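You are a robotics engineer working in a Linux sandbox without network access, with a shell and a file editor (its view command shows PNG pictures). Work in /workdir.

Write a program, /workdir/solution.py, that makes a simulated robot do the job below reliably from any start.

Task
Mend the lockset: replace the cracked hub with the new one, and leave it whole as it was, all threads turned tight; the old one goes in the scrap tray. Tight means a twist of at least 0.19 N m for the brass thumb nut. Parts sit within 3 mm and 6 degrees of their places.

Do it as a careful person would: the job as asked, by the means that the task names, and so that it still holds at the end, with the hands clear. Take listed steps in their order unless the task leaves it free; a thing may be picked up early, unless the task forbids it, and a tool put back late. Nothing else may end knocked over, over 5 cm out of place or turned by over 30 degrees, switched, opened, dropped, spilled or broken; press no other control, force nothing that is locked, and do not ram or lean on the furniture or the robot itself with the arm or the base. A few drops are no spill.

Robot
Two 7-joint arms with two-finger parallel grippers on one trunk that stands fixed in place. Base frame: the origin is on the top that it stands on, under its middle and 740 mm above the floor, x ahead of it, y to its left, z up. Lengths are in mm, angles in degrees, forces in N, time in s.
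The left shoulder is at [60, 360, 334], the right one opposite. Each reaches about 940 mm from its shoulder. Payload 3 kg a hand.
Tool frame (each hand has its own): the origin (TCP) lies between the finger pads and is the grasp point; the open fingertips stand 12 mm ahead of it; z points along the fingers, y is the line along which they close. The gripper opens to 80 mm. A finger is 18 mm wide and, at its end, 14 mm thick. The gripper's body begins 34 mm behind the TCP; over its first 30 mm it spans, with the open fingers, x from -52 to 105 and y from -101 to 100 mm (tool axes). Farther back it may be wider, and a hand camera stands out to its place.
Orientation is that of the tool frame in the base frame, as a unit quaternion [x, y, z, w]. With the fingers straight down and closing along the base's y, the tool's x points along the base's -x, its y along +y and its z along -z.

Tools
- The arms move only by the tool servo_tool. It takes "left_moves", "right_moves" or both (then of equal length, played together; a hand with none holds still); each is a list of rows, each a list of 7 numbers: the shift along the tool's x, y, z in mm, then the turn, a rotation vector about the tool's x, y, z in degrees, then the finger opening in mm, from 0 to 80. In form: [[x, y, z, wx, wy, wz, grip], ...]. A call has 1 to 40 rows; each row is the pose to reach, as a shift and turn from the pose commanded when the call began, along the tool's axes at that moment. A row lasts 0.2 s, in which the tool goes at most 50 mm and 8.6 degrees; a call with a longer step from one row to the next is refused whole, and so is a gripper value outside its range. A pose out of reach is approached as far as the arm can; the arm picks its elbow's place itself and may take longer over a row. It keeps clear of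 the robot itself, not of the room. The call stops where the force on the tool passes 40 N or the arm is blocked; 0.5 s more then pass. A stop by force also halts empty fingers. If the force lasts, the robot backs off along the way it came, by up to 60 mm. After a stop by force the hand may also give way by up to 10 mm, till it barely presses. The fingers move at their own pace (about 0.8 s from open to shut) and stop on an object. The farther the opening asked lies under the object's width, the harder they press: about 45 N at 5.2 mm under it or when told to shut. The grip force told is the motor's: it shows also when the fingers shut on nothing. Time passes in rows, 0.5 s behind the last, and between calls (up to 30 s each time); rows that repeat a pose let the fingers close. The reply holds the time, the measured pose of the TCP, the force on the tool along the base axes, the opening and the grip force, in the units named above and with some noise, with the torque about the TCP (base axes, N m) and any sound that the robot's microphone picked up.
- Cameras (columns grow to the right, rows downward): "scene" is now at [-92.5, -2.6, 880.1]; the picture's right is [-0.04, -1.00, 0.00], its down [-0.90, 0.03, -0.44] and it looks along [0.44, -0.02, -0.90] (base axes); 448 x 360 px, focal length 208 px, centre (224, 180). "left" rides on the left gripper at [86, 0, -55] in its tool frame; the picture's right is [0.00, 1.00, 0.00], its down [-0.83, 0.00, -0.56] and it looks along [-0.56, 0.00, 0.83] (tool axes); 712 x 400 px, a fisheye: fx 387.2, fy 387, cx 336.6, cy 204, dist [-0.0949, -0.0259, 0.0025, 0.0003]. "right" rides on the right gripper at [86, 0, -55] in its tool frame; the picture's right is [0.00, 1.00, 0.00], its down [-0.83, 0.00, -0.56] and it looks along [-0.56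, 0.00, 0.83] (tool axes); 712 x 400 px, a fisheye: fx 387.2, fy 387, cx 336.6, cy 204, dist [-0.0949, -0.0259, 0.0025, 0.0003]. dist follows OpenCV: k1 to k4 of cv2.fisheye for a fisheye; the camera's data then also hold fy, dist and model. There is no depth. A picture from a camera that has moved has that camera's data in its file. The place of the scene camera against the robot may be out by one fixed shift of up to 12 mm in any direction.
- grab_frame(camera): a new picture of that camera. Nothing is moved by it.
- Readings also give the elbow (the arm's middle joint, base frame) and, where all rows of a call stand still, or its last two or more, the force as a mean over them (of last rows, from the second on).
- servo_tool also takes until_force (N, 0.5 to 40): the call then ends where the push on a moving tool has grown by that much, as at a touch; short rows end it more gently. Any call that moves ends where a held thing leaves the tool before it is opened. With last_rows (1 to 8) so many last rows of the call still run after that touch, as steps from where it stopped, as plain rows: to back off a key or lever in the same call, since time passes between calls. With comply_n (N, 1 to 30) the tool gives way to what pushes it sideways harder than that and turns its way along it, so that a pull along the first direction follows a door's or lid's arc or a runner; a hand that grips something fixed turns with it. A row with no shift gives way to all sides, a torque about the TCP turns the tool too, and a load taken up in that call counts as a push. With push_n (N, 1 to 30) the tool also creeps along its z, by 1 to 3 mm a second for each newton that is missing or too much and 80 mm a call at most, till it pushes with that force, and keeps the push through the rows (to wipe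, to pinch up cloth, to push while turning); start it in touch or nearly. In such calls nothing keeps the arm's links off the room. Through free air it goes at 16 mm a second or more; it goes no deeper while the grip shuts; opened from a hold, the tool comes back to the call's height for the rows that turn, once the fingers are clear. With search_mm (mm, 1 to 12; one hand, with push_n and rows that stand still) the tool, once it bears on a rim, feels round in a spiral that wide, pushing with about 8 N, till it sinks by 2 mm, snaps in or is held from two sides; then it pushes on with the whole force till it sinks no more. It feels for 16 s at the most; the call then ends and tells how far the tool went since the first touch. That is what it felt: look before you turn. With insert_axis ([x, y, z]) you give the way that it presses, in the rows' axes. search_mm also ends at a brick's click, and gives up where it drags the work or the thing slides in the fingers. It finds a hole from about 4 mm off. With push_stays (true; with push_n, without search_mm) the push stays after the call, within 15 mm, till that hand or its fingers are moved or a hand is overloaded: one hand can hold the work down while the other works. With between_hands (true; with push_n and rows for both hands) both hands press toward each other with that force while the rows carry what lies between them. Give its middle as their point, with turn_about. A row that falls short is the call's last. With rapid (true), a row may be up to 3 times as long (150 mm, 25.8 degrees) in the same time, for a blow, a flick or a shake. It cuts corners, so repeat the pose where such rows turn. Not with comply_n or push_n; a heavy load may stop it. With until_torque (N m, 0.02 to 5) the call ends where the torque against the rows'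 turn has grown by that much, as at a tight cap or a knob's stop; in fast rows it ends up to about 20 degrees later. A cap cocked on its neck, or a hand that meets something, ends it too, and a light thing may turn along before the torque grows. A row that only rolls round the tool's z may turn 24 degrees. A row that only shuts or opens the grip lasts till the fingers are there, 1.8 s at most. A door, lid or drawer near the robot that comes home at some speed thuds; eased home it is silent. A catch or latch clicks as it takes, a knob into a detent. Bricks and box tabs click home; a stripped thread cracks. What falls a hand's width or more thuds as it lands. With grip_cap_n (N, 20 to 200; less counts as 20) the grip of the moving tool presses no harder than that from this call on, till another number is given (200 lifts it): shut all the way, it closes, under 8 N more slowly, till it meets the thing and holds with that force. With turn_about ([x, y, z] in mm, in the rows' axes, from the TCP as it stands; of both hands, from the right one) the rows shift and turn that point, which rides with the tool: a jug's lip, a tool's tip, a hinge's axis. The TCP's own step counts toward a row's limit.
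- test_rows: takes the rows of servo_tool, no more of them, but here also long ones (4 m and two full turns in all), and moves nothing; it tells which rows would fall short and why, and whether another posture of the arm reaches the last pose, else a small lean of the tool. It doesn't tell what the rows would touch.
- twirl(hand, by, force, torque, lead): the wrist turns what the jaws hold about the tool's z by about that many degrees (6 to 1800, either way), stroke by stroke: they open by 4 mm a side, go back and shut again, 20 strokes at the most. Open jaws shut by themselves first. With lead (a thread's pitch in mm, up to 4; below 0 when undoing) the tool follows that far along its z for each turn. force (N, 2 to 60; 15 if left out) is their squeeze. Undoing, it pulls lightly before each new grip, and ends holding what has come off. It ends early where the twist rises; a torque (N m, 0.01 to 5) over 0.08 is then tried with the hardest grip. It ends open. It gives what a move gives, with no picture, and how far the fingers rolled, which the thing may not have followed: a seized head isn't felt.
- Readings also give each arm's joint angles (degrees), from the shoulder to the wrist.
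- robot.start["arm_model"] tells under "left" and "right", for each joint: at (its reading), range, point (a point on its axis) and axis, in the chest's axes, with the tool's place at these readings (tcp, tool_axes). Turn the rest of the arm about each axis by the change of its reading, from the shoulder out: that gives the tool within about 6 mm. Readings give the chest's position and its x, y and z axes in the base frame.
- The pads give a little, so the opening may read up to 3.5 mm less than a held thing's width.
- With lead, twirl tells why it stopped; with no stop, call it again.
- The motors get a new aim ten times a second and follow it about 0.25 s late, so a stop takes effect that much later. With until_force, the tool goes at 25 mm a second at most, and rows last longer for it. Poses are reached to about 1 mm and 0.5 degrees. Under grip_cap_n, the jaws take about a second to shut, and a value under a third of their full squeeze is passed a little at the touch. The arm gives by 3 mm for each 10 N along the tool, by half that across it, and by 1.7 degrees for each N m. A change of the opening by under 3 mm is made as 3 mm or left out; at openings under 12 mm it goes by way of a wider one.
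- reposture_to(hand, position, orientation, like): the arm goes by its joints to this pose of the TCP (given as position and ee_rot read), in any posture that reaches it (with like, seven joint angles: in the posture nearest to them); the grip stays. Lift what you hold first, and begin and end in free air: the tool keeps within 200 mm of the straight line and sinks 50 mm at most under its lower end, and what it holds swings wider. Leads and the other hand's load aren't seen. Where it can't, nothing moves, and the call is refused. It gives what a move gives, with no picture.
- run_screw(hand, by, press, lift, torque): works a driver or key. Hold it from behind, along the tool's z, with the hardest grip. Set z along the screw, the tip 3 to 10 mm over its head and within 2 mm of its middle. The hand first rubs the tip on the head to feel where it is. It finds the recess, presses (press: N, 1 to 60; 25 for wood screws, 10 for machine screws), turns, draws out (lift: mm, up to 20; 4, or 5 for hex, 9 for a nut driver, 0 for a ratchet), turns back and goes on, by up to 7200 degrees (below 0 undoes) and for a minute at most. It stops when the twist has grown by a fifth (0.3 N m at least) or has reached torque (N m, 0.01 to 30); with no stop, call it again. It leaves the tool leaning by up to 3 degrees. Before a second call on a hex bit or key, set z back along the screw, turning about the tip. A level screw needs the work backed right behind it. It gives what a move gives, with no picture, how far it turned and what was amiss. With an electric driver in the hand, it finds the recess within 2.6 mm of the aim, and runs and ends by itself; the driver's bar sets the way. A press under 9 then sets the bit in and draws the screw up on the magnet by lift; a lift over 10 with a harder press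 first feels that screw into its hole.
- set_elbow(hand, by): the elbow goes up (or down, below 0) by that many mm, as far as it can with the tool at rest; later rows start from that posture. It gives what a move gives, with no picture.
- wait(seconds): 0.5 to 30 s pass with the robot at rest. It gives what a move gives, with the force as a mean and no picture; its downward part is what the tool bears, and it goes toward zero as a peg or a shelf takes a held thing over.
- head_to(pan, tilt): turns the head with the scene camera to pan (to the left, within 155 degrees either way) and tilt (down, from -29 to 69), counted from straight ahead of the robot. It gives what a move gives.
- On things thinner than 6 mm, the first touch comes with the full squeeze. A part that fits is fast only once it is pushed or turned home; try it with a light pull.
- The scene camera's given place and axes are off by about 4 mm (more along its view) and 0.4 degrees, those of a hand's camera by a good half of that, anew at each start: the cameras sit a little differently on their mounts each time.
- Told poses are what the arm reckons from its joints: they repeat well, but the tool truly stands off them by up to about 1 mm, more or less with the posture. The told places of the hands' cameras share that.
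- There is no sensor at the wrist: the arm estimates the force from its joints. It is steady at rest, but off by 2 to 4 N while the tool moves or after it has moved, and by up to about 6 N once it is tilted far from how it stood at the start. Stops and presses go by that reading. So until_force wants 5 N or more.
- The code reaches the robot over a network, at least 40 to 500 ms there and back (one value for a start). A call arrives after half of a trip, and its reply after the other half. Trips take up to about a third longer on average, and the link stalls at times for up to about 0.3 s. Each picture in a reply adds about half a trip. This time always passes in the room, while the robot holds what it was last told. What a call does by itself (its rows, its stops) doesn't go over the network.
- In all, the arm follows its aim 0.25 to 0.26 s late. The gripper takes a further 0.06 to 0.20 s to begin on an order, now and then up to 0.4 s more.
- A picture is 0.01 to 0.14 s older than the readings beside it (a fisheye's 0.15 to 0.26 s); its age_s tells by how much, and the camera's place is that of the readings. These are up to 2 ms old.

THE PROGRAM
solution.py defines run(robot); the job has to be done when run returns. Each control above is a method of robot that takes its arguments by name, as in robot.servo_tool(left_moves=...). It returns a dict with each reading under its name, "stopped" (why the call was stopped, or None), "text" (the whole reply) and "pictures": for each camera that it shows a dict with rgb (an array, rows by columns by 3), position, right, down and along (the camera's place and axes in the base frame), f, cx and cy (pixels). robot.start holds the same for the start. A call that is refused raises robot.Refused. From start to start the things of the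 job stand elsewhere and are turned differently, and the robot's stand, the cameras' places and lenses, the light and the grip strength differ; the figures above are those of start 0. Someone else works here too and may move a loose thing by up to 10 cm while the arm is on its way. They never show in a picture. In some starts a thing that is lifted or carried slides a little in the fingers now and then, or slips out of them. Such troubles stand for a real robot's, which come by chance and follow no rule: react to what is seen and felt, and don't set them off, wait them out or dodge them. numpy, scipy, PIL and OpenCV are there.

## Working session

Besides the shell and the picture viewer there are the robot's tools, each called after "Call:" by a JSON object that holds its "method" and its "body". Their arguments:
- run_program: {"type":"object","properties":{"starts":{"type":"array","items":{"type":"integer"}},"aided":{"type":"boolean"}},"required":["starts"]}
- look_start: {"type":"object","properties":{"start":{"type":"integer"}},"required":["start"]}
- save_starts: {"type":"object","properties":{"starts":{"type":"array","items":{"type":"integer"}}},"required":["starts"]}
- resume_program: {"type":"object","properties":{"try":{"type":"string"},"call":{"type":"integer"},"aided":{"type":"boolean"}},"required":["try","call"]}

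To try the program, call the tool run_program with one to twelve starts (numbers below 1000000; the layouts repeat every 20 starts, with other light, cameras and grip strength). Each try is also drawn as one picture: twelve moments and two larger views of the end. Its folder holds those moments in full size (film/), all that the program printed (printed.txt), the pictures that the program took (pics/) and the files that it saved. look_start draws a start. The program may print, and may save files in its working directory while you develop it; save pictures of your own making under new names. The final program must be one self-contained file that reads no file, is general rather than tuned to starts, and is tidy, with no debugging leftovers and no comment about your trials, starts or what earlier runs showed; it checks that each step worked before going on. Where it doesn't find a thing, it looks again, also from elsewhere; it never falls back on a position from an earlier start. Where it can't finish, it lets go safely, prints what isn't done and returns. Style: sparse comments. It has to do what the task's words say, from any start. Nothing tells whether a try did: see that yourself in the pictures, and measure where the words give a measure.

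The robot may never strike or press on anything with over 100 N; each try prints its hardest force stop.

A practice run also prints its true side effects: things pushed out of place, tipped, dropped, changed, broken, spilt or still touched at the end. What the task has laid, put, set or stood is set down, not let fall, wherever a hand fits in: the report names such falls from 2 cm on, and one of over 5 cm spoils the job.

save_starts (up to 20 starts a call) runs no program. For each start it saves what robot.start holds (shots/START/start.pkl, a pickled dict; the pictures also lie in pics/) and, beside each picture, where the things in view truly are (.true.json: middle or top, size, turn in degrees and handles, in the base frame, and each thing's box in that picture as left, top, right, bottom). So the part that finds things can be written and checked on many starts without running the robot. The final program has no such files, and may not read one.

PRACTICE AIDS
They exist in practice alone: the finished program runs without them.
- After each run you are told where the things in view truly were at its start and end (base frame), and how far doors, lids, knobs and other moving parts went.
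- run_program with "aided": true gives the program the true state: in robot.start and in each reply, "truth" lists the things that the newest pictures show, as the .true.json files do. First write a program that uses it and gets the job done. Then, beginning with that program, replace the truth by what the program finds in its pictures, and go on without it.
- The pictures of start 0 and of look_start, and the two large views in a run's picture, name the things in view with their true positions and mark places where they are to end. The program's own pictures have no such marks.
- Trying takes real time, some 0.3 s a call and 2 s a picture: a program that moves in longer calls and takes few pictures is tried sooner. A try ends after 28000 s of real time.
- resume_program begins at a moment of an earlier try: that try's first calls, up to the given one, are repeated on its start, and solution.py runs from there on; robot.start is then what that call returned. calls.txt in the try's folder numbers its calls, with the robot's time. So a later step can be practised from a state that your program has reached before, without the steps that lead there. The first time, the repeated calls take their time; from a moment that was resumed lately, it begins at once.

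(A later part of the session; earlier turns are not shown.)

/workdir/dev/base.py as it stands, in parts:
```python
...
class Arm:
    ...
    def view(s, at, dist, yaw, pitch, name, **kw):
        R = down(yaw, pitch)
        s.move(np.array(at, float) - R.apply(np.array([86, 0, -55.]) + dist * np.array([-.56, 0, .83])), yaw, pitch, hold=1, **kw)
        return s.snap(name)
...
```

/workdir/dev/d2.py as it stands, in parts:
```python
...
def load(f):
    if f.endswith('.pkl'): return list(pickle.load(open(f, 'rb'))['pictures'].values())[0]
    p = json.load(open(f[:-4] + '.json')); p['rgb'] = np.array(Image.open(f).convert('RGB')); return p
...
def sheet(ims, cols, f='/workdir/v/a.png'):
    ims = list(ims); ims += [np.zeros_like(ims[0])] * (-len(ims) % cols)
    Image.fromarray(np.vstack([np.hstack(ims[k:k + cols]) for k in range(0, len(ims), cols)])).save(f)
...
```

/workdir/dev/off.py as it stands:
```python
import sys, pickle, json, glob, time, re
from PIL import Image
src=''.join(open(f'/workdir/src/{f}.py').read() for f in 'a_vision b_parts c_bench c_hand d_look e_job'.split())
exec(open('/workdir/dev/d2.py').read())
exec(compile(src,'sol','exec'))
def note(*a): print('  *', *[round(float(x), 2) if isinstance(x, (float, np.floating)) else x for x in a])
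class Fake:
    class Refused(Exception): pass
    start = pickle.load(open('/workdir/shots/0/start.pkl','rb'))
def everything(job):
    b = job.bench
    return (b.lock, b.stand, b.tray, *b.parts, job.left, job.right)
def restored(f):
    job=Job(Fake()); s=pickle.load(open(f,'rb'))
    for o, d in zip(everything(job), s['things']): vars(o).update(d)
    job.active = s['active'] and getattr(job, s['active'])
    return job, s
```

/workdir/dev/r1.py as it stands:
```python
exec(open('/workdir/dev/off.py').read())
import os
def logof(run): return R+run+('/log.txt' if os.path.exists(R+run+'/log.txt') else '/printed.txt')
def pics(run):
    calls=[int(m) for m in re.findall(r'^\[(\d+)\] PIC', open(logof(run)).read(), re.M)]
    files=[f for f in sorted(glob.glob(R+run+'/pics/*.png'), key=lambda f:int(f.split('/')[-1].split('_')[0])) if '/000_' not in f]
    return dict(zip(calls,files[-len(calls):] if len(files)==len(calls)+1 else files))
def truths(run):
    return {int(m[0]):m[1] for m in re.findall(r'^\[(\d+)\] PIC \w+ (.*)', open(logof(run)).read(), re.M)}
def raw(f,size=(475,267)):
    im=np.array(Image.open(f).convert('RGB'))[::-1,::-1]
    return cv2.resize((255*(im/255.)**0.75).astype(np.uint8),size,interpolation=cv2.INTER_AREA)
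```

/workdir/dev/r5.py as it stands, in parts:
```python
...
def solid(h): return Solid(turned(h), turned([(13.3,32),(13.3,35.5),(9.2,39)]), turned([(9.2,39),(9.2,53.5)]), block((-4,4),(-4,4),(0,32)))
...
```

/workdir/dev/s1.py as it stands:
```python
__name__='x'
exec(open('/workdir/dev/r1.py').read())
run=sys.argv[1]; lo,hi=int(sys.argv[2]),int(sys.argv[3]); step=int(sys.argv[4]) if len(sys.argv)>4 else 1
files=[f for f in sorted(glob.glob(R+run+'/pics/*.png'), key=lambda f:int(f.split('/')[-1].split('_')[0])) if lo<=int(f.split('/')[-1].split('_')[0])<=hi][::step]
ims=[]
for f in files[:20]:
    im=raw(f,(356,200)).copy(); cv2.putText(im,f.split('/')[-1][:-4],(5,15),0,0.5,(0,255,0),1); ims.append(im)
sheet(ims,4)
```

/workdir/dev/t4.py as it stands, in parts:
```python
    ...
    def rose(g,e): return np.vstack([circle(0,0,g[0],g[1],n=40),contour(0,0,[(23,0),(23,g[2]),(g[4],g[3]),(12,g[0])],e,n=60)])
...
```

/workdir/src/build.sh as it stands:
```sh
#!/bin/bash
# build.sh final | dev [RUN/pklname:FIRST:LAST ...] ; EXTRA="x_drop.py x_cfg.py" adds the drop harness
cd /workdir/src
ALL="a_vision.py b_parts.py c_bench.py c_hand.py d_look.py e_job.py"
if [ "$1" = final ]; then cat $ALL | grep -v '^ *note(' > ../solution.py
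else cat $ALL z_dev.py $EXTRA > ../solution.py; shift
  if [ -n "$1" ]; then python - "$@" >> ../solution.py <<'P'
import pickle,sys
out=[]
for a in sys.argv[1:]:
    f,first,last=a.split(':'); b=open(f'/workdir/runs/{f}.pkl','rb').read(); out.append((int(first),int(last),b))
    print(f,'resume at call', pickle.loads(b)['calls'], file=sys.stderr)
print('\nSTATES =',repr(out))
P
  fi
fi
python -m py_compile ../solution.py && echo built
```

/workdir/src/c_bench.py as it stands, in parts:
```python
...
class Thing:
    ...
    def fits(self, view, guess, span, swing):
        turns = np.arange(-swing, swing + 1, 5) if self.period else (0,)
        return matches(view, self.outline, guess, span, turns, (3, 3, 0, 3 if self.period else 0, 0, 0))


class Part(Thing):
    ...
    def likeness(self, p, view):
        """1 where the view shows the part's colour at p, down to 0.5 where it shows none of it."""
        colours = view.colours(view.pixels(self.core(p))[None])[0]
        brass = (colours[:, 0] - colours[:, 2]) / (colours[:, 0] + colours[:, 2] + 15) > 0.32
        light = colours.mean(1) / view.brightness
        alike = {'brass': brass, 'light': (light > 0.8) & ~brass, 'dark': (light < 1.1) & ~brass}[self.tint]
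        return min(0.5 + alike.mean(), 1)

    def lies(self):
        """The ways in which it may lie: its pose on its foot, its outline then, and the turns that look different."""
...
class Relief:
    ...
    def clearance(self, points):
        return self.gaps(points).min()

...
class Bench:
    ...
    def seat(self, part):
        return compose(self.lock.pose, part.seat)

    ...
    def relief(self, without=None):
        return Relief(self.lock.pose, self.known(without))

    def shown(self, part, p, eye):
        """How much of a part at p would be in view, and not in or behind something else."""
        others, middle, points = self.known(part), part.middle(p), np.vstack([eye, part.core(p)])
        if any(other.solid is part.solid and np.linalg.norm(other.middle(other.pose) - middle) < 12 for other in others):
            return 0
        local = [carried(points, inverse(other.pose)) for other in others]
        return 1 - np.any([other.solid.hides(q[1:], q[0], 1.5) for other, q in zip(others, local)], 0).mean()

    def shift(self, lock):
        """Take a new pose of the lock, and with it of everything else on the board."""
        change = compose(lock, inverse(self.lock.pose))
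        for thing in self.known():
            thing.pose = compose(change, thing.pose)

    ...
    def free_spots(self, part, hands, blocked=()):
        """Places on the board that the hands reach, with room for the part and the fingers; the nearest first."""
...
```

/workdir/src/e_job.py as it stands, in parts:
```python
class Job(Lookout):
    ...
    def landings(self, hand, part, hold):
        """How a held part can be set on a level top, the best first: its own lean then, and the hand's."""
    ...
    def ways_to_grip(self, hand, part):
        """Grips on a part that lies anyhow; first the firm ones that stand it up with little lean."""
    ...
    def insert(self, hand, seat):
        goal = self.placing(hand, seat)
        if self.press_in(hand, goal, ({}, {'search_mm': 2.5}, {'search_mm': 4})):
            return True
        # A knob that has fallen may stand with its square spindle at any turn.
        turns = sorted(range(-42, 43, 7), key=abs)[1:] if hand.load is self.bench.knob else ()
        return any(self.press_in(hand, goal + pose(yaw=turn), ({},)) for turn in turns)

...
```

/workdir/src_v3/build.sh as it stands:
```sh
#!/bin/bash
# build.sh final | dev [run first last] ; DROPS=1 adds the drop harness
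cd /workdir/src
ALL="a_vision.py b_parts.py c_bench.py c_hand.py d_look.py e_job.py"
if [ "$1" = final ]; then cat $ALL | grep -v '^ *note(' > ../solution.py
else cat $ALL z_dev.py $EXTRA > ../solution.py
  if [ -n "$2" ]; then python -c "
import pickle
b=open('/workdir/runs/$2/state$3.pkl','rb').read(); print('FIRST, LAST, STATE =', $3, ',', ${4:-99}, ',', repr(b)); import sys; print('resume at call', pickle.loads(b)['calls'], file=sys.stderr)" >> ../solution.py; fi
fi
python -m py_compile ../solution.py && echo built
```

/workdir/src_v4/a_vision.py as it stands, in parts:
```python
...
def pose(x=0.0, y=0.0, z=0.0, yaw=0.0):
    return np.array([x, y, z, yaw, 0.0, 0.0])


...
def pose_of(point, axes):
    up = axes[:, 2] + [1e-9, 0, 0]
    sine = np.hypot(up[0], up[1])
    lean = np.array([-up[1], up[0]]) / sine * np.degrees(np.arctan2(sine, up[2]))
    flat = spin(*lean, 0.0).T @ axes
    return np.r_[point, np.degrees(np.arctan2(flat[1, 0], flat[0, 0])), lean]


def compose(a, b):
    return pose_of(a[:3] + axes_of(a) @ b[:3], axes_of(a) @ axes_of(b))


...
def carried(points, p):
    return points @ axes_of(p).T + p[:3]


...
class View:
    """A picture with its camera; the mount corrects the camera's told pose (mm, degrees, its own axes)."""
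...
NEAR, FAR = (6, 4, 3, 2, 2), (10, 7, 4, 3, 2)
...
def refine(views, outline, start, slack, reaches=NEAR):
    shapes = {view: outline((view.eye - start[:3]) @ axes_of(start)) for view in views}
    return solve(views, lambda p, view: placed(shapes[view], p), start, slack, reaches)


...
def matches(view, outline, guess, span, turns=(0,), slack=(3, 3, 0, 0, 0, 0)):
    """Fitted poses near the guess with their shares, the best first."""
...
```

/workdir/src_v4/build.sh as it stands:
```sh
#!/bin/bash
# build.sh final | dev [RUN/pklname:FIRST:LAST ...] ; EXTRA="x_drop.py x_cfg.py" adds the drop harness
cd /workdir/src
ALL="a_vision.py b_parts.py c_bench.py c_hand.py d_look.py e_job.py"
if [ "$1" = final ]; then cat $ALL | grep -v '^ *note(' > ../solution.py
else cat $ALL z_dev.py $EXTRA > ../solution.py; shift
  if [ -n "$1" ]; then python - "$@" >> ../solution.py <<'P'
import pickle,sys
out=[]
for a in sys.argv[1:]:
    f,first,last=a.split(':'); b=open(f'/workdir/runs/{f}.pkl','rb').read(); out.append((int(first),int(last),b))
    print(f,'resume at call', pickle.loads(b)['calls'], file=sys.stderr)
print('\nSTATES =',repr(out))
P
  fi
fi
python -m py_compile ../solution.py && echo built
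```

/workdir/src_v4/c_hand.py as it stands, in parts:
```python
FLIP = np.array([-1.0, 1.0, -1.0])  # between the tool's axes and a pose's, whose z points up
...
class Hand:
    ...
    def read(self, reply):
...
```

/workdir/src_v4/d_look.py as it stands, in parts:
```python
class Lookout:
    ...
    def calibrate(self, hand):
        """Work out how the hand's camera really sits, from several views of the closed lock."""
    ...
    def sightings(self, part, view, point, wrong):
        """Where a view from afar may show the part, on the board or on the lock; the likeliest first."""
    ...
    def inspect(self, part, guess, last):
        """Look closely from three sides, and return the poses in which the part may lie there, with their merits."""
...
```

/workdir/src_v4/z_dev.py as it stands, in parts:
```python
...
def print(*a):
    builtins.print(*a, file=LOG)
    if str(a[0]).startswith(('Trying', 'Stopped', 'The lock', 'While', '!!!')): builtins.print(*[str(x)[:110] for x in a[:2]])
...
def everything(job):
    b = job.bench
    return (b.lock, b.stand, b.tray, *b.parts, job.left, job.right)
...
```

View /workdir/v/a.png

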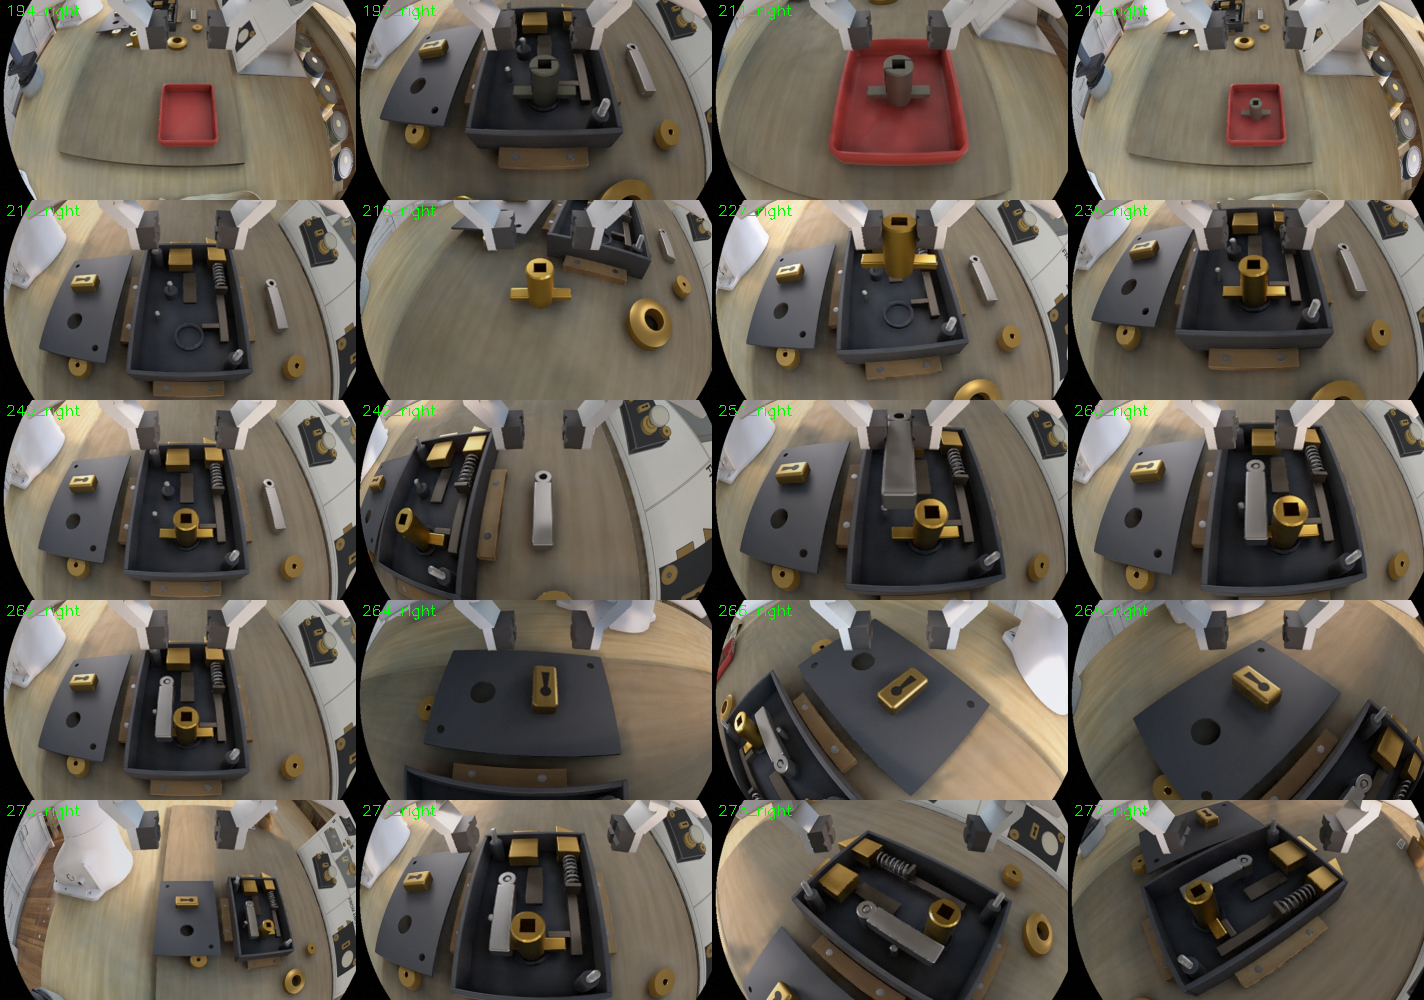

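```bash
cd /workdir; cat > dev/f1.py <<'P'
__name__='x'
exec(open('/workdir/dev/r1.py').read())
def files(run): return {int(f.split('/')[-1].split('_')[0]):f for f in glob.glob(R+run+'/pics/*.png') if '/000_' not in f}
def offline(run, lock, right, left=None):
    job=Job(Fake()); F=files(run); job.bench.shift(pose(*lock)); job.queue=[]; job.used=[]
    def look(hand, vp):
        f=F[job.queue.pop(0)]; v=View(load(f), getattr(job,f.split('_')[-1][:-4]).mount); job.used.append(v); return v
    job.look=look; job.use=lambda h:h
    job.queue=list(right); job.calibrate(job.right)
    if left: job.queue=list(left); job.calibrate(job.left)
    job.view=lambda n:(job.queue.insert(0,n),look(None,None))[1]
    return job
P
cat > dev/f29.py <<'P'
exec(open('/workdir/dev/f1.py').read())
job=offline('025_start29',(375,220),(42,44,46,49,52)); b=job.bench
b.stand.pose=pose(475,520,12); b.tray.pose=pose(455,-95,16,90)
for p,at,pl in ((b.knob,pose(476,521,16),'stand'),(b.rose,pose(432,93,12),'board'),(b.nuts[0],pose(269,147,12),'board'),(b.nuts[1],pose(479,146,12),'board'),(b.old_hub,pose(455,-95,16),'tray'),(b.new_hub,b.seat(b.new_hub),'lock'),(b.cover,pose(252,229,12),'astray')):
    p.pose,p.place=at,pl
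c=b.cover
for n in (264,266,268):
    v=job.view(n); print(n, c.fits(v,c.pose,12,10)[0], refine([v],c.outline,c.pose,(4,4,4,6,4,4),FAR), v.brightness)
v=job.view(270)
for rest,outline,turns in c.lies():
    for p,s in matches(v,outline,pose(252,229,12),190,turns,(4,4,0,6,0,0))[:2]:
        q=compose(p,rest); print(q,s,c.likeness(q,v),b.shown(c,q,v.eye),b.relief(c).clearance(carried(c.solid.cloud,q)))
print(job.sightings(c,v,c.pose,[]))
P
python dev/f29.py; python dev/s1.py 025_start28 68 215
```

```text
  * calib [376.4  218.96  -2.46   0.1   -0.3    0.02] 0.91
  * calib [375.91 219.23  -2.5    0.11  -0.3   -0.25] 0.79
  * calib [376.12 219.88  -1.95   0.23  -0.09  -0.12] 0.9
  * calib [375.86 219.2   -1.93   0.22  -0.27   0.07] 0.93
  * calib [374.99 219.5   -2.4    0.16   0.23  -0.29] 0.91
  * mount [375.55 219.18   0.    -0.15   0.01   0.    -0.23  -0.43  -2.01   0.4   -0.13  -0.43] [375.64 219.24   0.    -0.17   0.02   0.04  -0.41  -0.25  -1.97   0.37  -0.17  -0.41] 0.85
264 (array([247.8 , 229.25,  12.  ,  -2.24,   0.  ,   0.  ]), np.float64(0.2686270397925175)) (array([252.15, 227.61,  18.95,  -0.03,  -5.57,   0.12]), np.float64(0.7989652614841409)) 34.95627
266 (array([245.77, 226.11,  12.  ,  -5.01,   0.  ,   0.  ]), np.float64(0.2918009323757336)) (array([252.16, 227.66,  19.48,  -0.11,  -5.64,  -0.09]), np.float64(0.7632539582445407)) 57.44951
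268 (array([245.99, 231.7 ,  12.  ,  -5.3 ,   0.  ,   0.  ]), np.float64(0.2765008286063445)) (array([252.22, 227.39,  18.79,  -0.12,  -5.25,   0.24]), np.float64(0.718011247520299)) 41.137695
[389.21 235.71  12.    -0.19  -0.     0.  ] 0.5266064008050492 1 0.7 -27.999996218800433
[389.12 220.25  12.    -0.19  -0.     0.  ] 0.45323360486820446 1 0.55 -41.999996168553324
[374.73 226.51  25.78 175.63  -1.22 -15.95] 0.342590392104939 1 0.8 -25.703018186349837
[375.5  245.51  25.78 178.57  -0.4  -16.  ] 0.2930310681041948 1 0.9 -27.999996137321162
[387.34 226.91  25.78  -0.33  -0.09 -16.  ] 0.3767126821438358 1 0.95 -21.40604403863678
[ 365.37  226.28   25.78 -175.25   -1.33   15.94] 0.34003890650351126 1 0.85 -25.703018253552532
[384.49 215.78  27.59   3.32  11.98   0.7 ] 0.3501329282621598 1 0.9 -31.604411629527
[349.07 188.46  27.59 -89.49   0.11 -12.  ] 0.3226246104113013 1 0.85 -19.625810308753422
[ 372.97  215.3    27.59 -179.97   12.      0.01] 0.4040695027187876 1 0.75 -28.254145471023964
[ 384.48  215.51   27.59 -176.61   11.98    0.71] 0.4037345033072071 1 0.75 -31.60441162955601
  * sighting cover [385.47 227.08  24.    -0.08  -0.     0.  ] 0.58
  * sighting cover [ 368.02  212.04   44.   -179.95   -0.      0.  ] 0.49
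  * sighting cover [352.6  226.66  24.     0.74  -0.     0.  ] 0.43
  * sighting cover [389.25 248.5   12.    -0.19  -0.     0.  ] 0.42
[array([385.47, 227.08,  24.  ,  -0.08,  -0.  ,   0.  ]), array([ 368.02,  212.04,   44.  , -179.95,   -0.  ,    0.  ]), array([352.6 , 226.66,  24.  ,   0.74,  -0.  ,   0.  ]), array([389.25, 248.5 ,  12.  ,  -0.19,  -0.  ,   0.  ])]
```

View /workdir/v/a.png

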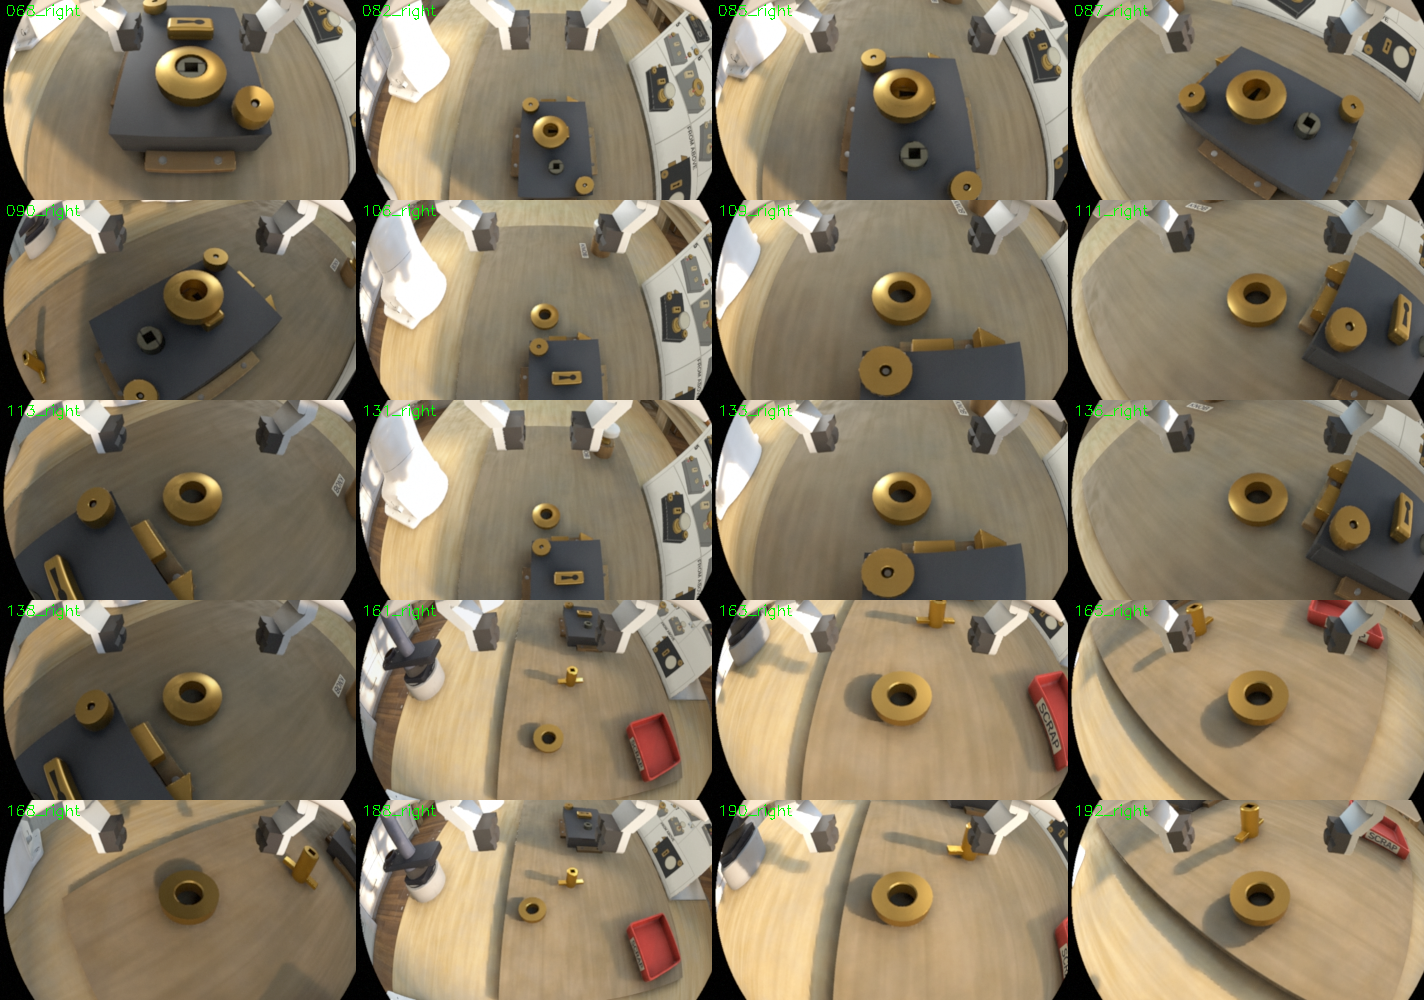

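```bash
cd /workdir; cat > dev/f28.py <<'P'
exec(open('/workdir/dev/f1.py').read())
F=files('025_start28'); print(sorted(F))
job=offline('025_start28',(375,170),(sorted(k for k in F if 'right' in F[k])[:5])); b=job.bench
b.stand.pose=pose(475,470,12); b.tray.pose=pose(455,-145,16,90)
for p,at,pl in ((b.knob,pose(474,469,16),'stand'),(b.new_hub,pose(322,-12,12,5),'board')):
    p.pose,p.place=at,pl
r=b.rose; r.place='astray'
def again(n,m=None):
    v=job.view(n); ks=[k for k in sorted(F) if k>n][:3]
    at=v.eye+v.axes[2]*(12-v.eye[2])/v.axes[2][2]
    g=job.sightings(r,v,pose(*at),[])
    job.queue=ks; fits=job.inspect(r,g[0],r.pose); p,m=max(fits,key=lambda f:f[1]); r.pose=p
    ways=job.ways_to_grip(job.right,r); 
    for w in ways[:2]:
        print('   way',w[0],'hold',w[1],w[2],w[3],[(l,a[5]) for l,a in job.landings(job.right,r,w[1])])
for n in map(int,sys.argv[1:]): print('====',n); again(n)
P
python dev/f28.py 82 106 131 161; sed -n 68,190p runs/025_start28/calls.txt | awk '{printf "%s:%s:%s ", $1,$2,substr($4,1,4)}'
```

```text
[2, 4, 7, 9, 11, 14, 17, 19, 22, 33, 42, 44, 46, 49, 52, 54, 57, 60, 62, 65, 68, 82, 85, 87, 90, 106, 109, 111, 113, 131, 133, 136, 138, 161, 163, 165, 168, 188, 190, 192, 194, 214, 217, 219, 221, 240, 243, 245, 247, 266, 269, 271, 273, 292, 294, 296, 299, 318, 320, 322, 324, 339, 341, 343, 346, 365, 367, 369, 371, 390, 392, 394, 396, 415, 417, 420, 422, 440, 443, 445, 447, 465, 468, 470, 472, 490, 493, 495, 497, 515, 518, 520, 522, 531, 533, 535, 537, 556, 558, 560, 562, 581, 583, 585, 587, 606, 608, 610, 612, 631, 633, 635, 637, 655, 657, 660, 662, 680, 682, 684, 686, 705, 707, 709, 711, 730, 732, 734, 736, 754, 756, 758, 760, 779, 781, 783, 785, 802, 805, 807, 809, 827, 829, 831, 833, 852, 854, 856, 858, 876, 878, 880, 882, 901, 903,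 905, 907, 925, 927, 929, 931, 950, 952, 954, 956, 974, 976, 978, 980, 999, 1001, 1003, 1005, 1023, 1025, 1027, 1029, 1048, 1050, 1052, 1054]
  * calib [377.77 169.86  -2.14  -0.39  -0.28   0.08] 0.91
  * calib [378.08 170.18  -1.92  -0.27  -0.32  -0.06] 0.79
  * calib [377.74 169.87  -2.25  -0.34  -0.2    0.13] 0.86
  * calib [376.1  168.13  -2.43  -0.2    0.09   0.3 ] 0.9
  * calib [376.12 173.17  -2.22  -0.38  -0.06  -0.19] 0.87
  * mount [375.4  170.66   0.    -0.06  -0.01  -0.     2.37   1.26  -1.68   0.14  -0.07   0.27] [375.38 170.66   0.    -0.05  -0.02   0.02   2.39   1.2   -1.7    0.15  -0.07   0.28] 0.85
==== 82
  * sighting rose [368.26 186.58  63.75  -9.42  59.19  -9.82] 0.67
  *   lie [368.87 189.92  52.43  -6.29  46.34  -6.64] 0.32 5.85 1
  *   lie [370.46 185.64  60.12 -51.44  35.43 -45.67] 0.3 0.76 1
  *   lie [359.74 191.6   52.15  55.59  34.91  56.02] 0.28 24.4 1
  *   lie [367.99 183.67  57.31   6.66   1.41   0.14] 0.81 0 1
  *   lie [367.99 183.69  57.26  48.64   1.48   0.28] 0.77 0 1
  *   lie [369.72 183.97  68.51 -75.68  13.39 -26.11] 0.36 5.4 1
  * inspect rose [367.99 183.67  57.31   6.66   1.41   0.14] 0.81
   way [368.01 183.52  68.31  96.66   0.     0.  ] hold [  0.15  -0.   -11.   -90.    -0.    -1.42] 45.2 61.2 [(np.float64(0.0), np.float64(1.4181043544341676)), (np.float64(22.0), np.float64(-20.581895645565833)), (np.float64(1.4181043544341676), np.float64(0.0))]
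   way [368.01 183.52  68.31  86.66   0.     0.  ] hold [  0.15  -0.   -11.   -80.    -0.    -1.4 ] 45.2 61.2 [(np.float64(0.0), np.float64(1.401189092763732)), (np.float64(22.0), np.float64(-20.598810907236267)), (np.float64(1.401189092763732), np.float64(0.0))]
==== 106
  * sighting rose [346.54 296.9   25.11  -0.51 178.99  -1.6 ] 0.95
  * sighting rose [368.24 189.16  66.8   -1.86  89.95  -2.93] 0.42
  *   lie [ 346.5   298.73   21.97   56.75 -159.89  -80.44] 0.87 2.71 1
  *   lie [ 346.5   298.74   21.97   53.57 -162.03  -75.99] 0.87 2.71 1
  *   lie [ 346.5   298.74   21.96   55.42 -160.75  -78.72] 0.88 2.72 1
  * inspect rose [ 346.5   298.74   21.96   55.42 -160.75  -78.72] 0.81
   way [346.56 298.76  28.   146.76 -20.56 -31.36] hold [  3.7   -0.    -4.76 -30.     0.   141.63] 45.2 61.2 [(106, np.float64(-35.632567764221335)), (np.float64(141.63256776422133), np.float64(0.0))]
   way [346.57 298.78  28.   156.76 -14.8  -34.46] hold [  3.71  -0.    -4.76 -20.     0.   141.74] 45.2 61.2 [(106, np.float64(-35.735057798994944)), (np.float64(141.73505779899494), np.float64(0.0))]
==== 131
  * sighting rose [345.39 298.39  25.11   0.59 178.99   1.84] 0.97
  *   lie [ 345.24  300.15   21.42   29.27 -171.75  -49.13] 0.82 3.2 1
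  *   lie [ 345.27  300.14   21.44   31.95 -170.26  -54.02] 0.83 3.17 1
  *   lie [ 345.23  300.14   21.4    33.1  -170.68  -52.47] 0.83 3.19 1
  * inspect rose [ 345.23  300.14   21.4    33.1  -170.68  -52.47] 0.75
   way [342.09 301.99  27.85 151.07 -21.77 -39.39] hold [  1.98  -0.    -7.13 -30.     0.   133.96] 45.2 61.2 [(98, np.float64(-35.964683411554034)), (106, np.float64(-27.964683411554034)), (np.float64(133.96468341155403), np.float64(0.0))]
   way [341.84 301.43  27.85 161.07 -14.6  -42.57] hold [  1.99  -0.    -7.12 -20.     0.   134.15] 45.2 61.2 [(98, np.float64(-36.153936403513654)), (106, np.float64(-28.153936403513654)), (np.float64(134.15393640351365), np.float64(0.0))]
==== 161
  * sighting rose [ 280.77 -125.32   25.11   -1.52  178.94   -4.74] 0.93
  * sighting rose [ 414.74 -157.97   31.75  102.32  -12.8    58.62] 0.89
  * sighting rose [ 418.51 -175.02   31.75  102.79  -13.29   58.51] 0.73
  * sighting rose [376.93 175.93  55.4  174.56 -29.87   2.84] 0.57
  * sighting rose [364.73 173.22  68.55   1.6  119.95   3.36] 0.46
  * sighting rose [ 448.75 -189.46   25.11    0.04  179.      0.12] 0.41
  *   lie [ 280.67 -125.37   24.79  -64.13 -151.46   95.74] 0.87 0 1
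  *   lie [ 280.66 -125.37   24.8   -67.98 -148.27  100.6 ] 0.88 0 1
  *   lie [ 280.66 -125.38   24.79  -64.56 -151.05   96.38] 0.88 0 1
  * inspect rose [ 280.66 -125.37   24.8   -67.98 -148.27  100.6 ] 0.88
   way [ 280.71 -125.43   28.     89.67  -37.5     0.22] hold [  2.    -0.    -2.51 -90.     0.   141.82] 45.2 61.2 [(106, np.float64(-35.82027997491966)), (np.float64(141.82027997491966), np.float64(0.0))]
   way [ 280.69 -125.43   28.     79.67  -36.89    6.73] hold [   1.99   -0.     -2.51 -100.      0.    141.75] 45.2 61.2 [(106, np.float64(-35.7515251610221)), (np.float64(141.7515251610221), np.float64(0.0))]
68:126.1:grab 69:128.8:serv 70:128.9:grab 71:133.0:serv 72:133.1:grab 73:145.7:test 74:147.9:serv 75:148.8:serv 76:149.6:serv 77:151.0:serv 78:152.4:serv 79:153.6:serv 80:155.8:serv 81:159.9:serv 82:160.8:serv 83:162.3:serv 84:164.3:serv 85:164.4:grab 86:172.3:serv 87:172.4:grab 88:175.2:serv 89:175.2:grab 90:179.3:serv 91:179.4:grab 92:184.0:test 93:186.2:serv 94:187.1:serv 95:187.8:serv 96:189.2:serv 97:190.9:serv 98:192.1:serv 99:192.7:test 100:194.2:serv 101:195.3:serv 102:196.2:serv 103:197.0:serv 104:200.3:repo 105:205.0:serv 106:205.1:grab 107:214.7:serv 108:214.7:grab 109:217.3:serv 110:217.4:grab 111:221.5:serv 112:221.6:grab 113:226.5:test 114:226.7:test 115:229.3:serv 116:230.1:serv 117:230.9:serv 118:232.2:serv 119:233.9:serv 120:235.1:serv 121:235.6:test 122:236.8:serv 123:239.2:serv 124:243.0:serv 125:243.8:serv 126:247.5:serv 127:248.5:serv 128:249.6:serv 129:250.4:serv 130:253.9:repo 131:257.1:serv 132:257.2:grab 133:266.9:serv 134:267.0:grab 135:269.8:serv 136:269.9:grab 137:273.9:serv 138:274.0:grab 139:278.2:test 140:281.2:serv 141:282.0:serv 142:282.8:serv 143:284.2:serv 144:285.9:serv 145:287.0:serv 146:287.6:test 147:288.8:serv 148:290.8:serv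 149:292.8:serv 150:296.1:serv 151:297.1:serv 152:298.2:serv 153:300.6:serv 154:303.2:repo 155:306.5:serv 156:306.5:grab 157:315.1:serv 158:315.2:grab 159:317.9:serv 160:318.0:grab 161:322.3:serv 162:322.4:grab 163:327.3:test 164:330.4:serv 165:331.1:serv 166:331.9:serv 167:333.3:serv 168:335.0:serv 169:336.2:serv 170:336.7:test 171:338.0:serv 172:340.0:serv 173:342.0:serv 174:345.3:serv 175:346.5:serv 176:347.6:serv 177:350.0:serv 178:352.4:repo 179:355.6:serv 180:355.7:grab 181:364.0:serv 182:364.1:grab 183:366.8:serv 184:366.9:grab 185:371.0:serv 186:371.1:grab 187:375.3:test 188:378.3:serv 189:379.1:serv 190:379.9:serv 
```

```bash
cd /workdir; cat > dev/cam.py <<'P'
exec(open('/workdir/dev/f1.py').read())
def handpose(f):
    c=json.load(open(f[:-4]+'.json')); A=np.array([c['right'],c['down'],c['along']]).T
    T=np.array([[0,1,0],[-0.829,0,-0.559],[-0.559,0,0.829]]).T
    Rt=A@np.linalg.inv(T); u,_,vt=np.linalg.svd(Rt); Rt=u@vt
    return pose_of(np.array(c['position'])-Rt@[86,0,-55], Rt*FLIP)
if len(sys.argv)>3 and sys.argv[0].endswith('cam.py'):
    F=files(sys.argv[1])
    for k in sorted(F):
        if int(sys.argv[2])<=k<=int(sys.argv[3]) and 'scene' not in F[k]: print(k,F[k].split('_')[-1][0],handpose(F[k]).round(0))
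P
python dev/cam.py 025_start29 340 412; sed -n 345,412p runs/025_start29/calls.txt | awk '{printf "%s:%s:%s ", $1,$2,substr($4,1,4)}'; cat runs/025_start29/pics/351_right.json
```

```text
340 r [403. 268.  96. 145.   0.  -0.]
342 r [377. 256.  87.  90.   0.   0.]
344 r [377. 256.  87.  35.  -0.  -0.]
347 r [377. 256.  86. 145.  -0.   0.]
351 r [377. 186. 241.  90.   0.  -0.]
354 r [379. 225.  94.  90.  -0.  -0.]
356 r [380. 226.  94.  35.   0.  -0.]
358 r [378. 226.  95. 145.   0.  -0.]
360 r [384. 203. 108.  90.   0.  -0.]
362 r [383. 203. 107.  35.  -0.  -0.]
364 r [382. 202. 107. 145.   0.   0.]
367 r [355. 225.  95.  90.   0.   0.]
369 r [355. 226.  94.  35.   0.  -0.]
371 r [354. 225.  94. 145.   0.  -0.]
373 r [312. 231. 241.  20.   0.  -0.]
376 r [391. 216.  87.  90.  -0.  -0.]
378 r [393. 217.  86.  35.   0.   0.]
380 r [392. 217.  86. 145.   0.  -0.]
382 r [367. 212. 115.  90.   0.  -0.]
384 r [368. 212. 114.  35.   0.  -0.]
386 r [367. 212. 114. 145.  -0.   0.]
389 r [376. 148. 241.  90.   1.  -0.]
391 r [405. 268.  96.  90.   0.  -0.]
393 r [405. 268.  96.  35.   0.  -0.]
395 r [403. 268.  96. 145.   0.   0.]
397 r [377. 240.  98.  90.   0.  -0.]
399 r [377. 240.  97.  35.   0.  -0.]
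401 r [375. 241.  98. 145.   0.   0.]
406 l [333. 482. 240.   0.  -0.  -0.]
410 r [404. 186. 109.  90.   0.  -0.]
412 r [406. 185. 110.  35.  -0.  -0.]
345:1142.2:grab 346:1174.8:serv 347:1175.0:grab 348:1177.7:serv 349:1177.9:grab 350:1182.0:serv 351:1182.2:grab 352:1213.1:serv 353:1218.1:serv 354:1220.2:serv 355:1220.3:grab 356:1230.2:serv 357:1235.5:serv 358:1237.5:serv 359:1237.6:grab 360:1240.4:serv 361:1240.6:grab 362:1244.7:serv 363:1244.9:grab 364:1277.3:serv 365:1277.5:grab 366:1280.3:serv 367:1280.5:grab 368:1284.7:serv 369:1284.9:grab 370:1317.4:serv 371:1317.5:grab 372:1320.3:serv 373:1320.4:grab 374:1324.6:serv 375:1324.8:grab 376:1357.8:serv 377:1358.0:grab 378:1369.2:serv 379:1369.3:grab 380:1372.1:serv 381:1372.3:grab 382:1376.5:serv 383:1376.6:grab 384:1409.1:serv 385:1409.3:grab 386:1412.0:serv 387:1412.2:grab 388:1416.4:serv 389:1416.5:grab 390:1449.0:serv 391:1449.2:grab 392:1452.0:serv 393:1452.1:grab 394:1456.3:serv 395:1456.4:grab 396:1488.3:serv 397:1488.5:grab 398:1499.5:serv 399:1501.8:serv 400:1506.4:repo 401:1511.0:serv 402:1511.1:grab 403:1520.4:serv 404:1520.6:grab 405:1523.4:serv 406:1523.5:grab 407:1527.7:serv 408:1527.8:grab 409:1560.4:serv 410:1560.5:grab 411:1563.3:serv 412:1563.4:grab {"position": [376.0, 99.7, 295.6], "right": [-1.0, 0.004, -0.0048], "down": [0.0006, 0.8268, 0.5626], "along": [0.0062, 0.5626, -0.8267], "f": 387.2, "cx": 336.6, "cy": 204.0, "fy": 387.0, "dist": [-0.0949, -0.0259, 0.0025, 0.0003], "model": "fisheye", "age_s": 0.206}
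```

```bash
cd /workdir; cat > dev/s2.py <<'P'
__name__='x'
exec(open('/workdir/dev/f1.py').read())
F=files(sys.argv[1]); ims=[]
for k in map(int,sys.argv[2:]):
    im=raw(F[k],(356,200)).copy(); cv2.putText(im,str(k),(5,15),0,0.5,(0,255,0),1); ims.append(im)
sheet(ims,4)
P
python dev/s2.py 025_start28 214 240 266 292 318 339 365 390 415 440 465 490 515 531 556 581 606 631 655 680 705 730 754 779
```

```text
(no output)
```

View /workdir/v/a.png

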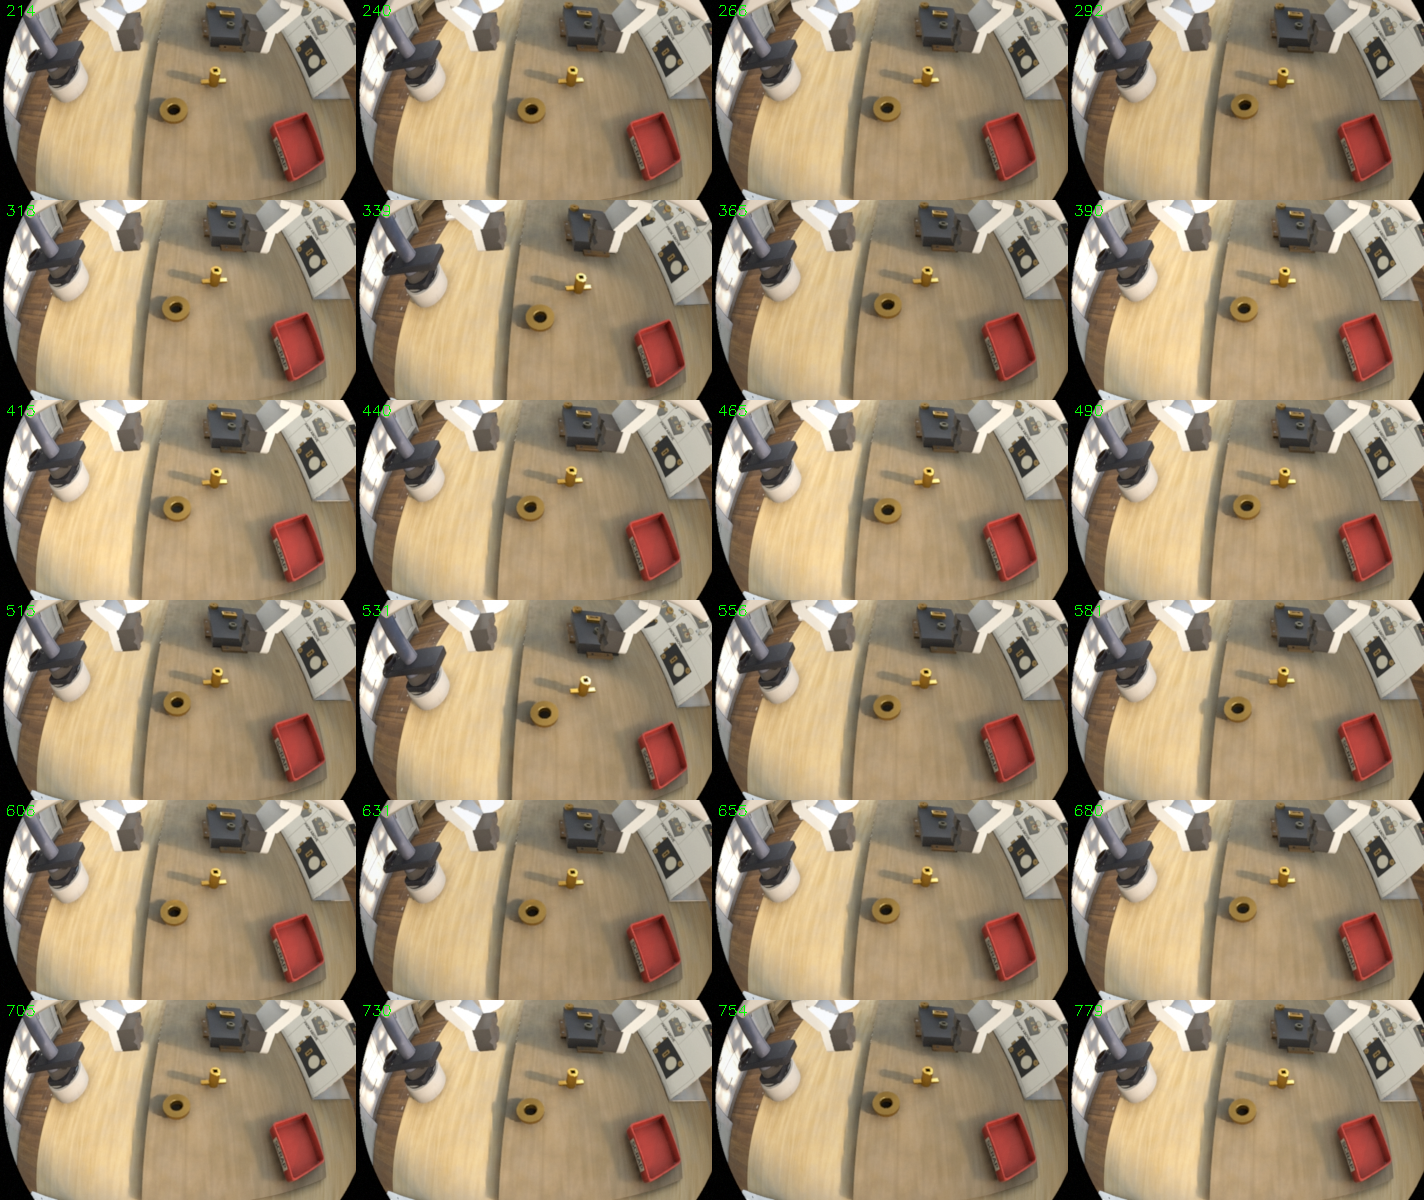

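```bash
cd /workdir; cat >> dev/f1.py <<'P'
def save_state(job, run, name, calls):
    keep = lambda o: {k: v for k, v in vars(o).items() if k in ('pose', 'place', 'spot', 'mount', 'opening', 'calibrated')}
    pickle.dump(dict(things=[keep(o) for o in everything(job)], active='right', calls=calls), open(R+run+'/'+name+'.pkl','wb'))
P
cat > dev/m28.py <<'P'
exec(open('/workdir/dev/f1.py').read())
job=offline('025_start28',(375,170),(42,44,46,49,52),(7,9,11,14,17)); b=job.bench
b.stand.pose=pose(475,470,12); b.tray.pose=pose(455,-145,16,90)
for p,at,pl in ((b.knob,pose(474,469,16),'stand'),(b.new_hub,pose(322,-12,12,5),'board')):
    p.pose,p.place=at,pl
for part in (b.cover, b.lever, b.rose, *b.nuts):
    part.spot = next(iter(b.free_spots(part, (job.right,))), None)
b.rose.place='astray'; b.rose.pose=pose(345,300,12)
save_state(job,'025_start28','s130',130)
P
python dev/m28.py | grep mount; sed -i 's/^SEEKS = .*/SEEKS = 2/' src/z_dev.py; src/build.sh dev 025_start28/s130:3:3
```

```text
  * mount [375.4  170.66   0.    -0.06  -0.01  -0.     2.37   1.26  -1.68   0.14  -0.07   0.27] [375.38 170.66   0.    -0.05  -0.02   0.02   2.39   1.2   -1.7    0.15  -0.07   0.28] 0.85
  * mount [374.71 169.28   0.    -0.11   0.01   0.02  -0.16   2.45  -2.75   0.38   0.23  -0.2 ] [374.62 169.24   0.    -0.16   0.02   0.09  -0.08   2.57  -2.77   0.33   0.26  -0.19] 0.73
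built025_start28/s130 resume at call 130
```

Call:
{"method": "resume_program", "body": {"try": "025_start28", "call": 130, "aided": true}}

```text
start 28: the program ran to its end; ended at 633 s after 104 calls; force stops 0; side effects: drop cloth was pushed out of place; picture: runs/026_start28/film.png
truly, at the start (base frame, mm): new hub middle [322.0, -12.0, 31.0], turned 95.0 degrees; lock cover middle [375.0, 170.0, 49.0], turned -90.0 degrees; knob rose middle [375.0, 138.0, 49.0], turned -90.0 degrees; porcelain door knob middle [375.0, 138.0, 64.0], turned -90.0 degrees; brass thumb nut middle [339.0, 231.0, 50.0], turned -90.0 degrees; brass thumb nut middle [411.0, 109.0, 50.0], turned -90.0 degrees; scrap tray top [455.0, -145.0, 16.0], turned -90.0 degrees; scrap tray middle [455.0, -145.0, 23.0], turned -90.0 degrees; lock leaflet middle [655.0, 170.0, 133.0], turned -90.0 degrees; lock case middle [375.0, 178.0, 34.0], turned -90.0 degrees; drop cloth middle [478.0, -390.0, 25.0], its own corners [[558.0, -487.0, 7.0], [511.0, -393.0, 1.0], [560.0, -312.0, 40.0], [396.0, -386.0, 3.0]], 16% lying open; lock work board middle [375.0, 170.0, 24.0], turned -90.0 degrees; filler spreader middle [881.0, -357.0, 169.0], turned 95.0 degrees
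truly, at the end (base frame, mm): new hub middle [322.0, -12.0, 31.0], turned 95.0 degrees; lock cover middle [374.0, 170.0, 49.0], turned -90.0 degrees; knob rose middle [252.0, -77.0, 18.0], turned -105.0 degrees; porcelain door knob middle [474.0, 468.0, 57.0], turned -96.0 degrees; brass thumb nut middle [338.0, 231.0, 50.0], turned -90.0 degrees; brass thumb nut middle [410.0, 109.0, 50.0], turned -90.0 degrees; cracked hub middle [374.0, 138.0, 35.0], turned -90.0 degrees; scrap tray top [469.0, -152.0, 16.0], turned -77.0 degrees; drop cloth middle [483.0, -463.0, 25.0], its own corners [[568.0, -512.0, 12.0], [524.0, -442.0, 1.0], [510.0, -337.0, 9.0], [379.0, -457.0, 3.0]], 15% lying open
Stopped: DEV CAP. Not done: take the rose off, take the nut off, take the nut off, take the cover off, take th
```

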